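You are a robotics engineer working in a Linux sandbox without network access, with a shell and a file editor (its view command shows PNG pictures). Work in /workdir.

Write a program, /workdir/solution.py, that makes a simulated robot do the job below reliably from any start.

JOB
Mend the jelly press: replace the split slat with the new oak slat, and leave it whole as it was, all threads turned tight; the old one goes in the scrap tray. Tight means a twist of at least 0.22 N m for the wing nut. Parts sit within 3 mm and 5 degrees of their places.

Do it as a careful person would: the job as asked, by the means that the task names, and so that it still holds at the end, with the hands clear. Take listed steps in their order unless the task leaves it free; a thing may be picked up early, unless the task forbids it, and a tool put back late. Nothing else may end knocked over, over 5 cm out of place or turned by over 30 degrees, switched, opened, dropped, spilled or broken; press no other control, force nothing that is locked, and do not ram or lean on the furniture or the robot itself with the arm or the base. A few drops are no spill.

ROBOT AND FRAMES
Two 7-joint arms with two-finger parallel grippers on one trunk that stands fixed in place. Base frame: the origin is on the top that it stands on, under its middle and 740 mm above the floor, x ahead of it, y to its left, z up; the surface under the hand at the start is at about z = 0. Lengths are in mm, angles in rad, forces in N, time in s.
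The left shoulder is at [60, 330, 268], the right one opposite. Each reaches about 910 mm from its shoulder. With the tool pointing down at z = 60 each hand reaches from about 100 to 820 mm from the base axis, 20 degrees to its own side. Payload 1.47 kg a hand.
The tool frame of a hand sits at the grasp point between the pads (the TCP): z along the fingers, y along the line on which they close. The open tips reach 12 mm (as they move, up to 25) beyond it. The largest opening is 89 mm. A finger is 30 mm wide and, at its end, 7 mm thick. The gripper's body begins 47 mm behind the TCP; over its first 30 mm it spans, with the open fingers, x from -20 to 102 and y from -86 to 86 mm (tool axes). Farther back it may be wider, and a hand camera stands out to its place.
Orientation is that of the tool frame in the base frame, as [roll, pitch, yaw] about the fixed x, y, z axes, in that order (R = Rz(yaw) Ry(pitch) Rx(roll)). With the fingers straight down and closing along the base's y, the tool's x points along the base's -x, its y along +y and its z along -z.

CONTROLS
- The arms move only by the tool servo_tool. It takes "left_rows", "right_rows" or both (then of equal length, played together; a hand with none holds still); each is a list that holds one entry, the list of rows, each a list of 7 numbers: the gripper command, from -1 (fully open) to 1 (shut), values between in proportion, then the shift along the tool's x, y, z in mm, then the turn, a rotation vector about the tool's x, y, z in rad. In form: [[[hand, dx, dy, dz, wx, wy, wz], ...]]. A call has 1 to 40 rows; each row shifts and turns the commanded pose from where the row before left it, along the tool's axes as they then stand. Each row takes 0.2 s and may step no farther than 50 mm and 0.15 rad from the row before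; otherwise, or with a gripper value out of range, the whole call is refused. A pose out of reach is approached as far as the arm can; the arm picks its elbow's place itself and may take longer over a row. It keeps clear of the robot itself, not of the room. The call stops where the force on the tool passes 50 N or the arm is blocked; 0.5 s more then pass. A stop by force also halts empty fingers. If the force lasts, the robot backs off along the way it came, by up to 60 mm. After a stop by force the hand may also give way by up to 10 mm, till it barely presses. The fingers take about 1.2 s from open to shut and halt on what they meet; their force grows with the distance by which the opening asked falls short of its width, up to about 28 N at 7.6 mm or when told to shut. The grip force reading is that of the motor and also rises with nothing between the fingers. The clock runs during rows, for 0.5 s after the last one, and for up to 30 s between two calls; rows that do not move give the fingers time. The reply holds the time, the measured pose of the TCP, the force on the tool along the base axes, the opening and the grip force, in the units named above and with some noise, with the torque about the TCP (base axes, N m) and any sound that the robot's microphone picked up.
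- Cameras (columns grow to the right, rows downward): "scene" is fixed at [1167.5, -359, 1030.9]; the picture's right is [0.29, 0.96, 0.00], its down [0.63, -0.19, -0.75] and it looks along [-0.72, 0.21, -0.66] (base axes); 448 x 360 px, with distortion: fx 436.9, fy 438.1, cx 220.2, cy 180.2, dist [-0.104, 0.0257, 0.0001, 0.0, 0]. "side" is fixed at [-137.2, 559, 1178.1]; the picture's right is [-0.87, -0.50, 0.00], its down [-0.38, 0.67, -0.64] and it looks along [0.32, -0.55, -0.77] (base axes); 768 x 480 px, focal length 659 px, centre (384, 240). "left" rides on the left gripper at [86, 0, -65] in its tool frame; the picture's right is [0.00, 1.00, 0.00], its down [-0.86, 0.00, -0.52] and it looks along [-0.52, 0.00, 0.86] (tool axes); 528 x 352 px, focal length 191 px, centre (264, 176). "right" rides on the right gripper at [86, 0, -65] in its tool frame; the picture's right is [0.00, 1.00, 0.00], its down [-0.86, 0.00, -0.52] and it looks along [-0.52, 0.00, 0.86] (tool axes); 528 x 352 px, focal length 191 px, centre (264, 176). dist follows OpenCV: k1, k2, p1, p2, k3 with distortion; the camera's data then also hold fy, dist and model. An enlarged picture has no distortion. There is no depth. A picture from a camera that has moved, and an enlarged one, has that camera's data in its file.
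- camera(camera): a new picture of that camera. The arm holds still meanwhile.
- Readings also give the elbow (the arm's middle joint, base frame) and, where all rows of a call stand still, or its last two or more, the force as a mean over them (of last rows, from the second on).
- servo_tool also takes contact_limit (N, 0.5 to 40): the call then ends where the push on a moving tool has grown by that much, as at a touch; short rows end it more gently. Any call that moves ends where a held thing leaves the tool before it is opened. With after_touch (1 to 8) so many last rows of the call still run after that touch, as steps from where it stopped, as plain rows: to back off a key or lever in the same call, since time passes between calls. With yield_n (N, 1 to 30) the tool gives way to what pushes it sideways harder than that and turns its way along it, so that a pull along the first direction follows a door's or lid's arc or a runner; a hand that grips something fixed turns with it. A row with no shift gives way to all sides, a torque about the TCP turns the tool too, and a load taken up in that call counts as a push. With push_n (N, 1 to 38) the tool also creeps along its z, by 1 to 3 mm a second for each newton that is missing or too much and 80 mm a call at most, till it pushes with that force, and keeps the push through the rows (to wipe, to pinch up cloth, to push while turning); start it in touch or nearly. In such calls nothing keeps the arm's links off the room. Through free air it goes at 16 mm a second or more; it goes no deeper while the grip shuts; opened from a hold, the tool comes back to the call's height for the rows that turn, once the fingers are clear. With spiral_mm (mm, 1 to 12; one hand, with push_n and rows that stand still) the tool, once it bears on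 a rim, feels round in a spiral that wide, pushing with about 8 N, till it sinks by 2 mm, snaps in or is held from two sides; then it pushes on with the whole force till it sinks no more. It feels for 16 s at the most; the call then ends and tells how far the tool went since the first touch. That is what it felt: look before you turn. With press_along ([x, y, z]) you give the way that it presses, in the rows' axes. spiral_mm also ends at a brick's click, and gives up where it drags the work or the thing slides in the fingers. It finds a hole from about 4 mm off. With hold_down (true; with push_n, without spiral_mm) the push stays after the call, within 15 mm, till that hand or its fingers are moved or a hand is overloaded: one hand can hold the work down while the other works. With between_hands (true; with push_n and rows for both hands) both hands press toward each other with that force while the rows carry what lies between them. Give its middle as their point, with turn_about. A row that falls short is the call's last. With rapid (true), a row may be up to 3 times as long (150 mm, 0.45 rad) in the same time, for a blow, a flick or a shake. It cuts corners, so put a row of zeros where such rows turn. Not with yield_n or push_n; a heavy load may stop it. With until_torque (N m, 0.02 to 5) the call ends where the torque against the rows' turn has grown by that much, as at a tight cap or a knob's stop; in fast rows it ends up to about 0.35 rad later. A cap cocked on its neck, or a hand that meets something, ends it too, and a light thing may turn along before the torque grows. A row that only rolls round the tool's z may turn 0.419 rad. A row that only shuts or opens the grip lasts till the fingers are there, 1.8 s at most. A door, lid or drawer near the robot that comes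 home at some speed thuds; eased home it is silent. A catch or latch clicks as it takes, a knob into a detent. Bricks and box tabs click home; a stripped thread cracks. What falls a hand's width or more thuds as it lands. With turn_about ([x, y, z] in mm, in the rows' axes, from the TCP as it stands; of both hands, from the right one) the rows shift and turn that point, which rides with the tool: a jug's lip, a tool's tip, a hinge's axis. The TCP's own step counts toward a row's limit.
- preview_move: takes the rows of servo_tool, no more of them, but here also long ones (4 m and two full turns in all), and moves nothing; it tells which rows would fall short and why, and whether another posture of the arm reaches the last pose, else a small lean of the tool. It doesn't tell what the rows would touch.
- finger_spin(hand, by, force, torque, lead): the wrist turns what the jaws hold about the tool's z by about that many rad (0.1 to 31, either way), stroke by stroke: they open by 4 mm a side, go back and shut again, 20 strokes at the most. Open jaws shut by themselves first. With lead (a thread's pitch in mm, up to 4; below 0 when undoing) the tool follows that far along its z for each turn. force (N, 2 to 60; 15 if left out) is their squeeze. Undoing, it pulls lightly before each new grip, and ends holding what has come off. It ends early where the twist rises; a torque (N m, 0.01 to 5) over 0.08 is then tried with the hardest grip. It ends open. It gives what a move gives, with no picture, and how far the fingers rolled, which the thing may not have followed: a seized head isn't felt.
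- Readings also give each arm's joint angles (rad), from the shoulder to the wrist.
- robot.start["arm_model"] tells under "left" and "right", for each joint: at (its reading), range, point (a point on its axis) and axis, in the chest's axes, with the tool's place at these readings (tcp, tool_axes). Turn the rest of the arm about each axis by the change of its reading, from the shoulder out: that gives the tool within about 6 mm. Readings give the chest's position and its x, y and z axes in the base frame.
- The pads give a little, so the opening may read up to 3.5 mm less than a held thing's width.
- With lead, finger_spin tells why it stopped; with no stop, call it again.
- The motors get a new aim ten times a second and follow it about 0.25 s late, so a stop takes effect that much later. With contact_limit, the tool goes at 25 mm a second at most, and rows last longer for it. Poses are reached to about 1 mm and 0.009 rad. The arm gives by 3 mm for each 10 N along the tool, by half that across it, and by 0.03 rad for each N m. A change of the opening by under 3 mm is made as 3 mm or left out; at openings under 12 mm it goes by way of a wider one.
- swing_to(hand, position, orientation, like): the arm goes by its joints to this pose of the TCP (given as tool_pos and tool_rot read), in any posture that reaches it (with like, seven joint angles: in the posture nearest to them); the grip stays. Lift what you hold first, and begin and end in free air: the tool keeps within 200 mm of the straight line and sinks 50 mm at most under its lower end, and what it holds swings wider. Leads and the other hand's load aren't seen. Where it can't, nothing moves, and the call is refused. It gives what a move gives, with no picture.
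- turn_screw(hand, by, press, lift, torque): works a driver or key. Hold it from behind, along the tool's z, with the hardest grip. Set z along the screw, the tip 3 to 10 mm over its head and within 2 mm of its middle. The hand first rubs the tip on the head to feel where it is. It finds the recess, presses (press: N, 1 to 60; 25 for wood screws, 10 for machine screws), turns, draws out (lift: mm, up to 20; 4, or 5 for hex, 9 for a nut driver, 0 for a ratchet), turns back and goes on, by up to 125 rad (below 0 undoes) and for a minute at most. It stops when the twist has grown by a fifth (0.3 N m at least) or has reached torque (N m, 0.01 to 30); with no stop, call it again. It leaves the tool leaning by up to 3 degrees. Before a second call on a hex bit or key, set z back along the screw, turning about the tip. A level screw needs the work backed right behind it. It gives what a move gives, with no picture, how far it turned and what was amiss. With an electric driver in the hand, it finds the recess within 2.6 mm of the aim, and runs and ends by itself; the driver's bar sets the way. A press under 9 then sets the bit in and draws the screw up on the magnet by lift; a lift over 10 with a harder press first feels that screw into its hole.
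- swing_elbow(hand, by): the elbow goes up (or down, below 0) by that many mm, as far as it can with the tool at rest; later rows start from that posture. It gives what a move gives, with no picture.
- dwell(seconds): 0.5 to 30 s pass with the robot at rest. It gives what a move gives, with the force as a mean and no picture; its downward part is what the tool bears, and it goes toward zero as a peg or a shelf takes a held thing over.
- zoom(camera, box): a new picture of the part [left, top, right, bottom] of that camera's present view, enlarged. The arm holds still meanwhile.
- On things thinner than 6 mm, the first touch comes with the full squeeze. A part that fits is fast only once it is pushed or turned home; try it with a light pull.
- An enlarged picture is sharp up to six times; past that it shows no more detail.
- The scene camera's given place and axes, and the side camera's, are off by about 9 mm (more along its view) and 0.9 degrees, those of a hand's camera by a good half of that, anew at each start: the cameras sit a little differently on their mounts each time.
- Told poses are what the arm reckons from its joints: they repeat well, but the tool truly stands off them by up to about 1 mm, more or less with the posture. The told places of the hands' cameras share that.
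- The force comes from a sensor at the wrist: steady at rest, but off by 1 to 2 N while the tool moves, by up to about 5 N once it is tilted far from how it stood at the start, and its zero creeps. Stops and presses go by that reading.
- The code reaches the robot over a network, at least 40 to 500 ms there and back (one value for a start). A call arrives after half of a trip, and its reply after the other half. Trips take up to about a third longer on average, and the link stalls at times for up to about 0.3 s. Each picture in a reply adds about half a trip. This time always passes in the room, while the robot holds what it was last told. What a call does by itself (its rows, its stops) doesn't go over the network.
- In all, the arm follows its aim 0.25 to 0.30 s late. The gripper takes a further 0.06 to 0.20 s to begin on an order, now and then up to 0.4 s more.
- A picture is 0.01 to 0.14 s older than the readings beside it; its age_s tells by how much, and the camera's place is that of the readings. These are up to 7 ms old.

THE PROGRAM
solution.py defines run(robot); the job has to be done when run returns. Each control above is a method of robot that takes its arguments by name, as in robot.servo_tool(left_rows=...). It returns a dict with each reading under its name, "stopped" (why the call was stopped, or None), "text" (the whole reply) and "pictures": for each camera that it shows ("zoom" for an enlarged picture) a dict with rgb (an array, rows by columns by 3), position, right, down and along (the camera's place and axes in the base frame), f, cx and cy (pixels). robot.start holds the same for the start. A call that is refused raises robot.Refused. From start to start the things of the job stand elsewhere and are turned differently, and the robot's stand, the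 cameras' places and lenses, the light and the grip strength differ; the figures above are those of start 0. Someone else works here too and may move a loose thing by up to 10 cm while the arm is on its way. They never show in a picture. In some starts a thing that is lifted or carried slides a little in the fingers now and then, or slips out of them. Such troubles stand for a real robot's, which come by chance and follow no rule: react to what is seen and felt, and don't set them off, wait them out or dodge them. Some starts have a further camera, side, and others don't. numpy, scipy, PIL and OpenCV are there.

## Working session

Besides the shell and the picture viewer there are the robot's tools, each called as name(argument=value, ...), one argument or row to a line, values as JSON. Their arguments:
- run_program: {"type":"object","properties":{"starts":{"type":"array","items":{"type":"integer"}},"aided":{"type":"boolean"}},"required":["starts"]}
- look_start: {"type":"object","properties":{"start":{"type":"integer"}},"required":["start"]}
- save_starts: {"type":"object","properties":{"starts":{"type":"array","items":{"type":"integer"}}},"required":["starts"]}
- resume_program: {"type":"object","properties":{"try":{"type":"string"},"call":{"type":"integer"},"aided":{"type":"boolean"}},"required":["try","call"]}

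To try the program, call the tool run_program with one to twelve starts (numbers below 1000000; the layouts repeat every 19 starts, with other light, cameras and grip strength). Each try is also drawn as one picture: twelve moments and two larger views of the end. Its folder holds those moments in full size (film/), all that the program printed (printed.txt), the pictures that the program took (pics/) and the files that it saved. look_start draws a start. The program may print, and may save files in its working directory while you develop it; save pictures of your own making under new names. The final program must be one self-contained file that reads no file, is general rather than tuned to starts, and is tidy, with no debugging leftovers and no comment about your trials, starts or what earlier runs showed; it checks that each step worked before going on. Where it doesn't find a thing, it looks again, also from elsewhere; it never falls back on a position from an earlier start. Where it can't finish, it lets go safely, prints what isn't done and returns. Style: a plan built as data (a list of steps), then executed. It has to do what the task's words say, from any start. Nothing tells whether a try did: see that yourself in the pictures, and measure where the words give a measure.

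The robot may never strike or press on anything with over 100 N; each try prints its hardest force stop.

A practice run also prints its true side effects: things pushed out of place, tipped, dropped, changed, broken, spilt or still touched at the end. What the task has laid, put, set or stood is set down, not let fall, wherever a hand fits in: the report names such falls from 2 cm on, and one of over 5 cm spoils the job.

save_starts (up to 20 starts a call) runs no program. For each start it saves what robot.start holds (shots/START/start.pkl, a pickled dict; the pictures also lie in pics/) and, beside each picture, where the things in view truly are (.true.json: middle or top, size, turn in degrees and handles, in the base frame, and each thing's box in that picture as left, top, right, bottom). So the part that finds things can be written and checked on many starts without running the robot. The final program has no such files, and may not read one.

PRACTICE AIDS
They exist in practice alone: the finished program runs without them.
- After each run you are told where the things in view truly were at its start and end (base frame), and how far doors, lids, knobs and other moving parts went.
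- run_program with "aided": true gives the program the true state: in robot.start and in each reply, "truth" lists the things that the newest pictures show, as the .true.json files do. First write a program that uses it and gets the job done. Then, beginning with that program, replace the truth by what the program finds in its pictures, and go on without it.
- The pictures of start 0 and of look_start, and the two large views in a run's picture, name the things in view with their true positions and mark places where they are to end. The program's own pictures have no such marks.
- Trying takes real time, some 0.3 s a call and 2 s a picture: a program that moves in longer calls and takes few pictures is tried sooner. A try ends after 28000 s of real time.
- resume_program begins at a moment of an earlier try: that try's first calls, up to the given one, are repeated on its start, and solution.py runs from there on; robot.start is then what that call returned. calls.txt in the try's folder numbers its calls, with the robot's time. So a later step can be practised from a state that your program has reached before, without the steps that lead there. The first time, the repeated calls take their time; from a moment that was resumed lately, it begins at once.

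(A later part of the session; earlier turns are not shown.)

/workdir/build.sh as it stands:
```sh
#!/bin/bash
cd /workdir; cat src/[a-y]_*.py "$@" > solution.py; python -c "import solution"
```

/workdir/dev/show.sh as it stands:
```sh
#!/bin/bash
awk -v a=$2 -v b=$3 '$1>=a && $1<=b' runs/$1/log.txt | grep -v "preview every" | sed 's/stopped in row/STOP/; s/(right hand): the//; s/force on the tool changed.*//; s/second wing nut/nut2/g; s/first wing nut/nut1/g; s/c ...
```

```bash
cd /workdir && ls runs/047_start227; awk '$1>=165 && $1<=300 {printf "%s:%s:%s ", $1,$2,substr($4,1,4)}' runs/047_start227/calls.txt; echo; dev/show.sh 048_start227 121 215 | cut -c1-140 | awk 'NR%1==0' | head -100
```

```text
calls.txt
film
film.png
pics
printed.txt
solution.py
165:297.7:serv 166:300.1:serv 167:301.1:serv 168:302.9:serv 169:306.1:serv 170:308.6:serv 171:311.0:serv 172:312.0:serv 173:313.8:serv 174:316.4:serv 175:317.8:serv 176:320.3:serv 177:321.3:serv 178:322.3:serv 179:323.9:serv 180:326.3:serv 181:327.5:serv 182:328.5:serv 183:330.6:serv 184:333.0:serv 185:334.0:serv 186:335.0:serv 187:336.6:serv 188:339.0:serv 189:340.3:serv 190:341.4:serv 191:342.8:serv 192:345.2:serv 193:346.2:serv 194:348.1:serv 195:350.6:serv 196:352.2:serv 197:353.2:serv 198:354.8:serv 199:357.4:serv 200:358.4:serv 201:360.2:serv 202:362.6:serv 203:364.0:serv 204:365.0:serv 205:366.6:serv 206:369.0:serv 207:370.1:serv 208:371.1:serv 209:372.7:serv 210:375.1:serv 211:376.7:serv 212:378.1:serv 213:380.6:serv 214:380.9:zoom 215:384.0:serv 216:384.3:zoom 217:387.5:serv 218:387.8:zoom 219:390.6:serv 220:390.8:zoom 221:392.5:serv 222:392.8:zoom 223:395.2:serv 224:395.4:zoom 225:396.0:prev 226:398.2:serv 227:399.2:serv 228:399.5:zoom 229:401.1:serv 230:402.1:serv 231:403.2:serv 232:404.2:serv 233:405.2:serv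 234:407.8:serv 235:409.6:serv 236:411.9:serv 237:413.6:serv 238:415.0:serv 239:419.8:serv 240:420.1:zoom 241:422.9:serv 242:423.2:zoom 243:426.0:serv 244:426.3:zoom 245:428.8:serv 246:429.1:zoom 247:430.7:serv 248:431.0:zoom 249:433.4:serv 250:433.7:zoom 251:434.3:prev 252:436.5:serv 253:437.6:serv 254:437.8:zoom 255:439.9:serv 256:440.9:serv 257:441.9:serv 258:444.6:serv 259:446.4:serv 260:448.8:serv 261:450.2:serv 262:451.2:serv 263:452.8:serv 264:455.3:serv 265:456.3:serv 266:458.1:serv 267:460.5:serv 268:462.1:serv 269:463.3:serv 270:463.7:prev 271:464.2:prev 272:465.1:prev 273:466.0:prev 274:474.8:serv 275:475.9:serv 276:476.1:zoom 277:480.9:serv 278:483.6:serv 279:484.9:serv 280:486.1:serv 281:487.5:serv 282:488.9:serv 283:489.9:serv 284:490.2:zoom 285:490.8:prev 286:492.2:serv 287:500.4:serv 288:501.4:serv 289:501.7:zoom 290:503.1:serv 291:504.1:serv 292:505.1:serv 293:507.3:serv 294:509.1:serv 295:511.4:serv 296:511.8:prev 297:514.8:serv 298:515.1:zoom 299:516.6:serv 300:519.7:serv 
 122 t222 n11 g0.28 [317.3 8.1 262.4] J [ 0.62 -0.18 0.28 2.13 0.05 1.18 -0.33] F [0.7, 0.0, 0.0] Tz 0.0 w 32.3 
 123 t222 n1 g0.28 [317.5 8. 262.4] J [ 0.62 -0.18 0.28 2.13 0.06 1.18 -0.33] F [0.9, -0.2, 0.0] Tz 0.0 w 32.3 
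 124 FIT fit_near nut2 0.81/0.72 144 col 0.51 [318.23 6.89 190.87] y-111.67 t0.06 d [-0.41 -0.5 -0.19] 0.0s
 125 t224 n1 g-0.03 [317.5 8. 262.4] J [ 0.62 -0.18 0.28 2.13 0.06 1.18 -0.32] F [0.8, -0.1, -0.2] Tz 0.0 w 46.1 
 126 t227 n8 g-0.03 [317.4 8.4 262.9] J [ 0.32 -0.2 0.56 2.12 0.11 1.19 2.79] F [0.6, 0.3, -0.1] Tz 0.01 w 46.4 
 127 t228 n1 g-0.03 [317.1 7.4 242.6] J [ 0.32 -0.19 0.56 2.17 0.11 1.14 2.78] F [0.8, 0.2, -0.1] Tz 0.01 w 46.1 
 128 t229 n1 g-0.03 [317.4 7.1 242.1] J [ 0.32 -0.19 0.56 2.17 0.11 1.13 2.78] F [0.6, 0.1, -0.3] Tz 0.01 w 46.4 
 129 t230 n1 g-0.03 [318.5 7.3 243.1] J [ 0.32 -0.19 0.56 2.17 0.12 1.13 2.77] F [1.1, 0.1, -0.1] Tz 0.01 w 46.1 
 130 t232 n9 g-0.03 [318.3 6.6 218.9] J [ 0.32 -0.17 0.57 2.23 0.11 1.06 2.77] F [0.5, 0.4, -0.4] Tz 0.0 w 46.1 {'cl': 5} 
 131 t234 n1 g1.00 [318.2 6.7 219.1] J [ 0.32 -0.17 0.57 2.23 0.11 1.06 2.77] F [-0.2, 0.5, -0.2] Tz 0.0 w 17.3 
 132 t237 n8 g1.00 [318.8 8.2 219.6] J [ 0.56 -0.15 0.34 2.22 0.06 1.06 -0.33] F [3.0, 3.5, 0.0] Tz -0.02 w 17.3 
 133 t239 n1 g-0.03 [318.8 8.2 219.6] J [ 0.56 -0.15 0.34 2.22 0.06 1.06 -0.33] F [0.6, 0.0, 0.0] Tz 0.0 w 46.1 
 134 t241 n8 g-0.03 [317.8 7. 219.9] J [ 0.3 -0.17 0.59 2.22 0.11 1.06 2.77] F [0.6, 0.0, -0.3] Tz 0.0 w 46.1 
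 135 t242 n1 g-0.03 [317.9 6.8 219.6] J [ 0.3 -0.17 0.59 2.22 0.11 1.06 2.77] F [0.6, -0.1, -0.3] Tz 0.01 w 46.1 
 136 t244 n1 g1.00 [318.1 6.8 219.6] J [ 0.3 -0.17 0.59 2.22 0.11 1.06 2.77] F [1.3, -0.2, -0.2] Tz 0.01 w 17.3 
 137 t246 n8 g1.00 [318.9 8. 220.4] J [ 0.55 -0.15 0.36 2.21 0.06 1.06 -0.33] F [1.6, 2.9, -0.3] Tz -0.03 w 17.3 
 138 t248 n1 g-0.03 [318.6 6.8 219.7] J [ 0.54 -0.15 0.36 2.22 0.06 1.06 -0.33] F [0.9, -0.1, -0.2] Tz 0.01 w 46.1 
 139 t250 n8 g-0.03 [318.1 6.7 220.1] J [ 0.28 -0.17 0.6 2.22 0.11 1.07 2.77] F [0.6, -0.5, -0.6] Tz 0.01 w 46.1 
 140 t251 n1 g-0.03 [318.1 6.7 220. ] J [ 0.28 -0.17 0.6 2.22 0.11 1.07 2.77] F [0.6, -0.1, -0.2] Tz 0.0 w 46.1 
 141 t253 n1 g1.00 [318.4 6.9 219.8] J [ 0.28 -0.17 0.6 2.21 0.11 1.07 2.77] F [-1.2, 0.4, 0.1] Tz 0.02 w 17.3 
 142 t256 n8 g1.00 [318.7 8.3 220.6] J [ 0.53 -0.15 0.37 2.21 0.06 1.06 -0.33] F [1.2, 3.5, 0.1] Tz -0.03 w 17.3 
 143 t257 n1 g-0.03 [318.7 7. 221.7] J [ 0.53 -0.15 0.37 2.21 0.07 1.07 -0.34] F [0.8, 0.0, -0.2] Tz 0.0 w 46.1 
 144 t260 n8 g-0.03 [319. 6.3 221.2] J [ 0.27 -0.17 0.61 2.22 0.12 1.07 2.77] F [0.5, -0.1, -0.2] Tz 0.01 w 46.1 
 145 t261 n1 g-0.03 [318.9 6.5 221.2] J [ 0.27 -0.17 0.61 2.21 0.12 1.07 2.77] F [0.4, -0.2, -0.3] Tz 0.0 w 46.1 
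 146 t262 n1 g1.00 [318.4 7. 221.2] J [ 0.27 -0.17 0.61 2.22 0.12 1.07 2.77] F [0.9, 0.2, -0.4] Tz 0.02 w 17.3 
 147 t265 n8 g1.00 [318.6 7.6 221.8] J [ 0.52 -0.15 0.38 2.21 0.07 1.07 -0.34] F [1.0, 2.5, -0.4] Tz -0.02 w 17.3 
 148 t266 n1 g-0.03 [318.6 6.5 222.3] J [ 0.52 -0.15 0.38 2.21 0.07 1.07 -0.34] F [1.2, 0.2, -0.5] Tz 0.0 w 46.1 
 149 t269 n8 g-0.03 [318.8 6.9 222.1] J [ 0.26 -0.18 0.63 2.21 0.12 1.07 2.77] F [0.9, -0.3, -0.1] Tz 0.01 w 46.1 
 150 t270 n1 g-0.03 [318.9 6.9 221.9] J [ 0.26 -0.18 0.63 2.21 0.12 1.07 2.76] F [0.8, -0.2, -0.4] Tz 0.0 w 46.1 
 151 t272 n1 g1.00 [318.3 7.1 221.9] J [ 0.26 -0.18 0.63 2.21 0.12 1.07 2.76] F [0.3, 0.0, -0.3] Tz 0.01 w 17.3 
 152 t274 n8 g1.00 [318.5 7.3 222.6] J [ 0.52 -0.15 0.38 2.21 0.07 1.06 -0.34] F [1.4, 3.0, -0.4] Tz -0.03 w 17.3 
 153 t276 n1 g-0.03 [318.6 6.5 222.5] J [ 0.51 -0.16 0.38 2.22 0.07 1.06 -0.34] F [0.7, 0.0, -0.3] Tz 0.01 w 46.1 
 154 t278 n8 g-0.03 [318.5 7.4 222.7] J [ 0.32 -0.17 0.57 2.21 0.1 1.07 2.78] F [0.7, 0.1, 0.0] Tz 0.0 w 46.1 
 155 t279 n1 g-0.03 [318.4 7.2 222.4] J [ 0.32 -0.17 0.57 2.21 0.1 1.07 2.78] F [0.4, 0.0, -0.5] Tz 0.0 w 46.1 
 156 t282 n1 g1.00 [318.4 7.3 222.3] J [ 0.32 -0.17 0.57 2.21 0.1 1.07 2.78] F [0.0, 0.2, -0.3] Tz 0.0 w 17.3 
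 157 t284 n8 g1.00 [318.5 7.5 223. ] J [ 0.56 -0.15 0.34 2.21 0.06 1.07 -0.33] F [1.4, 3.1, -0.2] Tz -0.03 w 17.3 
 158 t286 n1 g-0.03 [318.6 6.3 224.1] J [ 0.56 -0.16 0.34 2.21 0.06 1.07 -0.33] F [0.6, 0.0, -0.9] Tz 0.0 w 46.1 
 159 t288 n8 g-0.03 [317.8 7. 223.1] J [ 0.29 -0.18 0.6 2.21 0.12 1.07 2.77] F [0.6, 0.0, -0.8] Tz 0.01 w 46.1 
 160 t289 n1 g-0.03 [317.8 7.2 223.2] J [ 0.29 -0.18 0.59 2.21 0.12 1.07 2.77] F [0.6, -0.1, -0.6] Tz 0.01 w 46.1 
 161 t291 n1 g1.00 [318.4 7. 223. ] J [ 0.29 -0.18 0.59 2.21 0.12 1.07 2.77] F [-1.0, -0.2, -0.6] Tz 0.01 w 17.3 
 162 t294 n8 g1.00 [318.6 7.3 223.7] J [ 0.54 -0.15 0.36 2.21 0.06 1.08 -0.33] F [0.9, 0.5, -0.6] Tz 0.03 w 17.3 
 163 t297 n1 g-0.03 [317.8 7.1 224.4] J [ 0.54 -0.15 0.36 2.21 0.06 1.07 -0.33] F [0.5, -0.2, -0.6] Tz 0.0 w 46.1 
 164 t299 n8 g-0.03 [317.8 7.3 224.4] J [ 0.27 -0.18 0.61 2.21 0.11 1.08 2.77] F [0.3, -0.1, -0.6] Tz 0.0 w 46.1 
 165 t300 n1 g-0.03 [317.8 7.3 224.2] J [ 0.27 -0.18 0.61 2.21 0.11 1.08 2.77] F [0.4, -0.3, -0.5] Tz 0.0 w 46.1 
 166 t301 n1 g-0.03 [319. 7.3 223.3] J [ 0.27 -0.17 0.61 2.21 0.11 1.08 2.78] F [0.3, -0.2, -0.4] Tz 0.0 w 46.1 
 167 t303 n1 g1.00 [318.6 7.4 223.3] J [ 0.27 -0.17 0.61 2.21 0.11 1.08 2.78] F [-1.3, 0.9, -0.2] Tz 0.0 w 17.3 
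 168 t306 n8 g1.00 [318.5 7.1 223.9] J [ 0.53 -0.15 0.37 2.21 0.07 1.08 -0.33] F [0.5, 0.6, -0.6] Tz 0.02 w 17.3 
 169 t308 n1 g-0.03 [318.7 6.5 224.4] J [ 0.53 -0.15 0.37 2.21 0.07 1.08 -0.33] F [0.3, 0.0, -0.7] Tz 0.0 w 46.1 
 170 t311 n8 g-0.03 [318. 6.8 224.6] J [ 0.26 -0.18 0.62 2.21 0.13 1.08 2.77] F [0.3, -0.2, -0.6] Tz 0.0 w 46.1 
 171 t312 n1 g-0.03 [318.2 6.6 224.5] J [ 0.26 -0.18 0.62 2.21 0.13 1.08 2.76] F [0.5, -0.1, -0.7] Tz 0.0 w 46.1 
 172 t313 n1 g1.00 [318.2 6.5 224.4] J [ 0.26 -0.18 0.62 2.21 0.13 1.08 2.76] F [0.6, -0.3, -0.6] Tz 0.0 w 17.3 
 173 t316 n8 g1.00 [318.8 7.7 225. ] J [ 0.52 -0.15 0.38 2.21 0.07 1.07 -0.34] F [1.1, 2.8, -0.4] Tz -0.02 w 17.3 
 174 t318 n1 g-0.03 [318.5 6.6 225.1] J [ 0.52 -0.16 0.38 2.21 0.07 1.08 -0.34] F [0.4, -0.1, -0.2] Tz 0.0 w 46.1 
 175 t320 n8 g-0.03 [319.3 7.2 225.6] J [ 0.31 -0.17 0.57 2.2 0.11 1.08 2.78] F [0.3, -0.1, -0.2] Tz 0.0 w 46.1 
 176 t321 n1 g-0.03 [319.2 7.1 225.4] J [ 0.31 -0.17 0.57 2.2 0.11 1.08 2.77] F [0.0, -0.1, -0.5] Tz 0.0 w 46.1 
 177 t322 n1 g-0.03 [318.2 5.9 225.3] J [ 0.31 -0.18 0.57 2.21 0.11 1.08 2.77] F [0.1, -0.3, -0.3] Tz 0.0 w 46.1 
 178 t323 n1 g-0.03 [318.1 7.3 224.3] J [ 0.31 -0.17 0.58 2.21 0.1 1.08 2.79] F [0.6, -0.2, -0.2] Tz 0.0 w 46.1 
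 179 t324 n1 g1.00 [318.3 7.2 224.3] J [ 0.31 -0.17 0.58 2.21 0.1 1.08 2.79] F [1.4, -0.3, -0.5] Tz 0.01 w 17.3 
 180 t327 n8 g1.00 [318.5 7.6 224.9] J [ 0.55 -0.15 0.35 2.2 0.05 1.08 -0.32] F [0.7, 0.2, 0.0] Tz 0.0 w 17.3 
 181 t328 n4 g1.00 [318.5 7.6 224.9] J [ 0.55 -0.15 0.35 2.2 0.05 1.08 -0.32] F [0.3, -0.2, -0.3] Tz 0.03 w 17.3 {'cl': 3} STOP 3 
 182 t329 n1 g1.00 [318.6 7.5 225. ] J [ 0.55 -0.15 0.35 2.2 0.06 1.08 -0.33] F [2.9, 2.4, -1.7] Tz -0.03 w 17.3 
 183 t331 n1 g-0.03 [318.6 7.5 224.9] J [ 0.55 -0.15 0.35 2.2 0.06 1.08 -0.33] F [0.5, -0.2, -0.1] Tz 0.0 w 46.1 
 184 t334 n8 g-0.03 [317.8 7. 224.9] J [ 0.29 -0.17 0.6 2.21 0.11 1.08 2.78] F [0.7, -0.7, 0.0] Tz 0.0 w 46.1 
 185 t335 n1 g-0.03 [317.6 6.7 225.6] J [ 0.29 -0.18 0.59 2.21 0.11 1.09 2.78] F [0.5, -0.3, -0.5] Tz 0.0 w 46.1 
 186 t336 n1 g1.00 [318. 6.6 225.6] J [ 0.29 -0.18 0.59 2.21 0.11 1.09 2.78] F [1.9, -0.9, -0.1] Tz 0.0 w 17.3 
 187 t339 n8 g1.00 [318.8 8.1 226. ] J [ 0.54 -0.15 0.36 2.2 0.06 1.09 -0.33] F [3.2, 2.9, -0.2] Tz -0.03 w 17.3 
 188 t340 n4 g1.00 [318.8 8.1 226.1] J [ 0.54 -0.15 0.36 2.2 0.06 1.08 -0.34] F [1.8, 2.3, -0.4] Tz -0.01 w 17.3 {'cl': 3} STOP 3 
 189 t341 n1 g1.00 [318.7 7.9 226.1] J [ 0.54 -0.15 0.36 2.21 0.06 1.08 -0.33] F [4.2, 5.2, 0.0] Tz 0.04 w 17.3 
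 190 t343 n1 g-0.03 [318.7 7.9 226. ] J [ 0.54 -0.15 0.36 2.21 0.06 1.08 -0.33] F [0.5, -0.3, 0.1] Tz 0.01 w 46.1 
 191 t346 n8 g-0.03 [317.2 5.5 225.6] J [ 0.27 -0.18 0.61 2.2 0.12 1.09 2.78] F [0.7, -0.1, -0.3] Tz 0.0 w 46.1 
 192 t347 n1 g-0.03 [317.2 5.4 225.5] J [ 0.27 -0.18 0.61 2.21 0.12 1.09 2.78] F [0.7, -0.3, -0.4] Tz 0.0 w 46.1 
 193 t348 n1 g-0.03 [318.3 6.4 225.6] J [ 0.27 -0.18 0.61 2.2 0.12 1.09 2.77] F [0.5, -0.3, -0.1] Tz 0.0 w 46.1 
 194 t350 n1 g1.00 [318.2 6.4 225.5] J [ 0.27 -0.18 0.61 2.2 0.12 1.09 2.77] F [-0.2, 0.1, -0.3] Tz 0.0 w 17.3 
 195 t352 n8 g1.00 [318.8 7.5 226.2] J [ 0.53 -0.15 0.37 2.21 0.07 1.08 -0.33] F [4.6, 5.4, -0.1] Tz -0.01 w 17.3 
 196 t353 n4 g1.00 [318.8 7.5 226.2] J [ 0.53 -0.16 0.37 2.21 0.07 1.08 -0.33] F [1.2, 2.6, -0.1] Tz -0.01 w 17.3 {'cl': 3} STOP 2 
 197 t354 n1 g1.00 [318.8 7.6 226.2] J [ 0.53 -0.15 0.37 2.2 0.06 1.08 -0.33] F [3.7, 5.6, -0.3] Tz 0.03 w 17.3 
 198 t356 n1 g-0.03 [318.8 7.6 226.2] J [ 0.53 -0.15 0.37 2.2 0.06 1.08 -0.33] F [0.2, -0.3, -0.4] Tz 0.0 w 46.1 
 199 t359 n8 g-0.03 [317.4 5.9 226.4] J [ 0.26 -0.18 0.62 2.2 0.12 1.09 2.78] F [1.0, 0.1, -0.5] Tz 0.0 w 46.1 
 200 t360 n1 g-0.03 [317.5 5.8 226.4] J [ 0.26 -0.18 0.62 2.2 0.12 1.09 2.78] F [0.4, 0.0, -0.5] Tz 0.0 w 46.1 
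 201 t361 n1 g-0.03 [317.5 6.9 226.4] J [ 0.26 -0.18 0.62 2.2 0.11 1.09 2.78] F [0.4, -0.3, -0.4] Tz 0.0 w 46.1 
 202 t363 n1 g1.00 [318.2 6.2 226.4] J [ 0.26 -0.18 0.62 2.2 0.12 1.09 2.77] F [1.7, -0.2, 0.0] Tz 0.01 w 17.3 
 203 t365 n8 g1.00 [318.2 7.9 227.7] J [ 0.52 -0.15 0.38 2.2 0.07 1.09 -0.33] F [3.3, 2.6, -0.4] Tz 0.0 w 17.3 
 204 t367 n4 g1.00 [318.5 7.8 228.2] J [ 0.52 -0.15 0.38 2.2 0.07 1.09 -0.33] F [1.5, 2.0, -0.3] Tz 0.0 w 17.3 {'cl': 3} STOP 4 
 205 t368 n1 g1.00 [318.3 7.6 228.1] J [ 0.52 -0.16 0.38 2.2 0.06 1.09 -0.33] F [3.9, 5.0, -1.1] Tz 0.0 w 17.3 
 206 t370 n1 g-0.03 [318.4 7.7 227.9] J [ 0.52 -0.15 0.38 2.2 0.06 1.09 -0.33] F [0.5, -0.7, -0.4] Tz 0.0 w 46.1 
 207 t372 n8 g-0.03 [318.4 5.7 227.3] J [ 0.25 -0.18 0.64 2.2 0.12 1.1 2.78] F [0.7, -0.2, -0.1] Tz 0.0 w 46.1 
 208 t373 n1 g-0.03 [318.3 5.6 227.3] J [ 0.25 -0.18 0.64 2.2 0.12 1.1 2.78] F [0.5, -0.3, -0.2] Tz 0.0 w 46.1 
 209 t374 n1 g-0.03 [318.2 6.7 227.3] J [ 0.25 -0.18 0.64 2.2 0.12 1.1 2.78] F [0.5, -0.6, -0.3] Tz 0.0 w 46.1 
 210 t376 n1 g1.00 [318.2 6.7 227.3] J [ 0.25 -0.18 0.64 2.2 0.12 1.1 2.78] F [0.7, -0.4, -0.2] Tz 0.0 w 17.3 
 211 t378 n8 g1.00 [318.1 6.9 228.6] J [ 0.51 -0.16 0.38 2.2 0.07 1.09 -0.34] F [3.5, 2.7, -0.4] Tz 0.01 w 17.3 
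 212 t380 n4 g1.00 [318.4 6.7 231.5] J [ 0.51 -0.16 0.38 2.19 0.07 1.1 -0.33] F [1.4, 0.7, -0.6] Tz 0.0 w 17.3 {'cl': 3} 
 213 t381 n2 g1.00 [317.9 6.4 244.3] J [ 0.51 -0.17 0.38 2.16 0.07 1.14 -0.33] F [0.6, -0.5, -0.7] Tz 0.0 w 17.3 
```

```bash
cd /workdir && ./build.sh && python dev/lint.py; cmp solution.py clean_047.py && echo SAME; sed -n 180,270p runs/047_start227/calls.txt | cut -c1-220
```

```text
SAME
180 326.3 s servo_tool
181 327.5 s servo_tool
182 328.5 s servo_tool
183 330.6 s servo_tool
184 333.0 s servo_tool
185 334.0 s servo_tool
186 335.0 s servo_tool
187 336.6 s servo_tool
188 339.0 s servo_tool
189 340.3 s servo_tool
190 341.4 s servo_tool
191 342.8 s servo_tool
192 345.2 s servo_tool
193 346.2 s servo_tool
194 348.1 s servo_tool
195 350.6 s servo_tool
196 352.2 s servo_tool
197 353.2 s servo_tool
198 354.8 s servo_tool
199 357.4 s servo_tool
200 358.4 s servo_tool
201 360.2 s servo_tool
202 362.6 s servo_tool
203 364.0 s servo_tool
204 365.0 s servo_tool
205 366.6 s servo_tool
206 369.0 s servo_tool
207 370.1 s servo_tool
208 371.1 s servo_tool
209 372.7 s servo_tool
210 375.1 s servo_tool
211 376.7 s servo_tool
212 378.1 s servo_tool
213 380.6 s servo_tool
214 380.9 s zoom
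215 384.0 s servo_tool
216 384.3 s zoom
217 387.5 s servo_tool
218 387.8 s zoom
219 390.6 s servo_tool
220 390.8 s zoom
221 392.5 s servo_tool
222 392.8 s zoom
223 395.2 s servo_tool
224 395.4 s zoom
225 396.0 s preview_move
226 398.2 s servo_tool
227 399.2 s servo_tool
228 399.5 s zoom
229 401.1 s servo_tool
230 402.1 s servo_tool
231 403.2 s servo_tool
232 404.2 s servo_tool
233 405.2 s servo_tool
234 407.8 s servo_tool
235 409.6 s servo_tool
236 411.9 s servo_tool
237 413.6 s servo_tool
238 415.0 s servo_tool
239 419.8 s servo_tool
240 420.1 s zoom
241 422.9 s servo_tool
242 423.2 s zoom
243 426.0 s servo_tool
244 426.3 s zoom
245 428.8 s servo_tool
246 429.1 s zoom
247 430.7 s servo_tool
248 431.0 s zoom
249 433.4 s servo_tool
250 433.7 s zoom
251 434.3 s preview_move
252 436.5 s servo_tool
253 437.6 s servo_tool
254 437.8 s zoom
255 439.9 s servo_tool
256 440.9 s servo_tool
257 441.9 s servo_tool
258 444.6 s servo_tool
259 446.4 s servo_tool
260 448.8 s servo_tool
261 450.2 s servo_tool
262 451.2 s servo_tool
263 452.8 s servo_tool
264 455.3 s servo_tool
265 456.3 s servo_tool
266 458.1 s servo_tool
267 460.5 s servo_tool
268 462.1 s servo_tool
269 463.3 s servo_tool
270 463.7 s preview_move
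```

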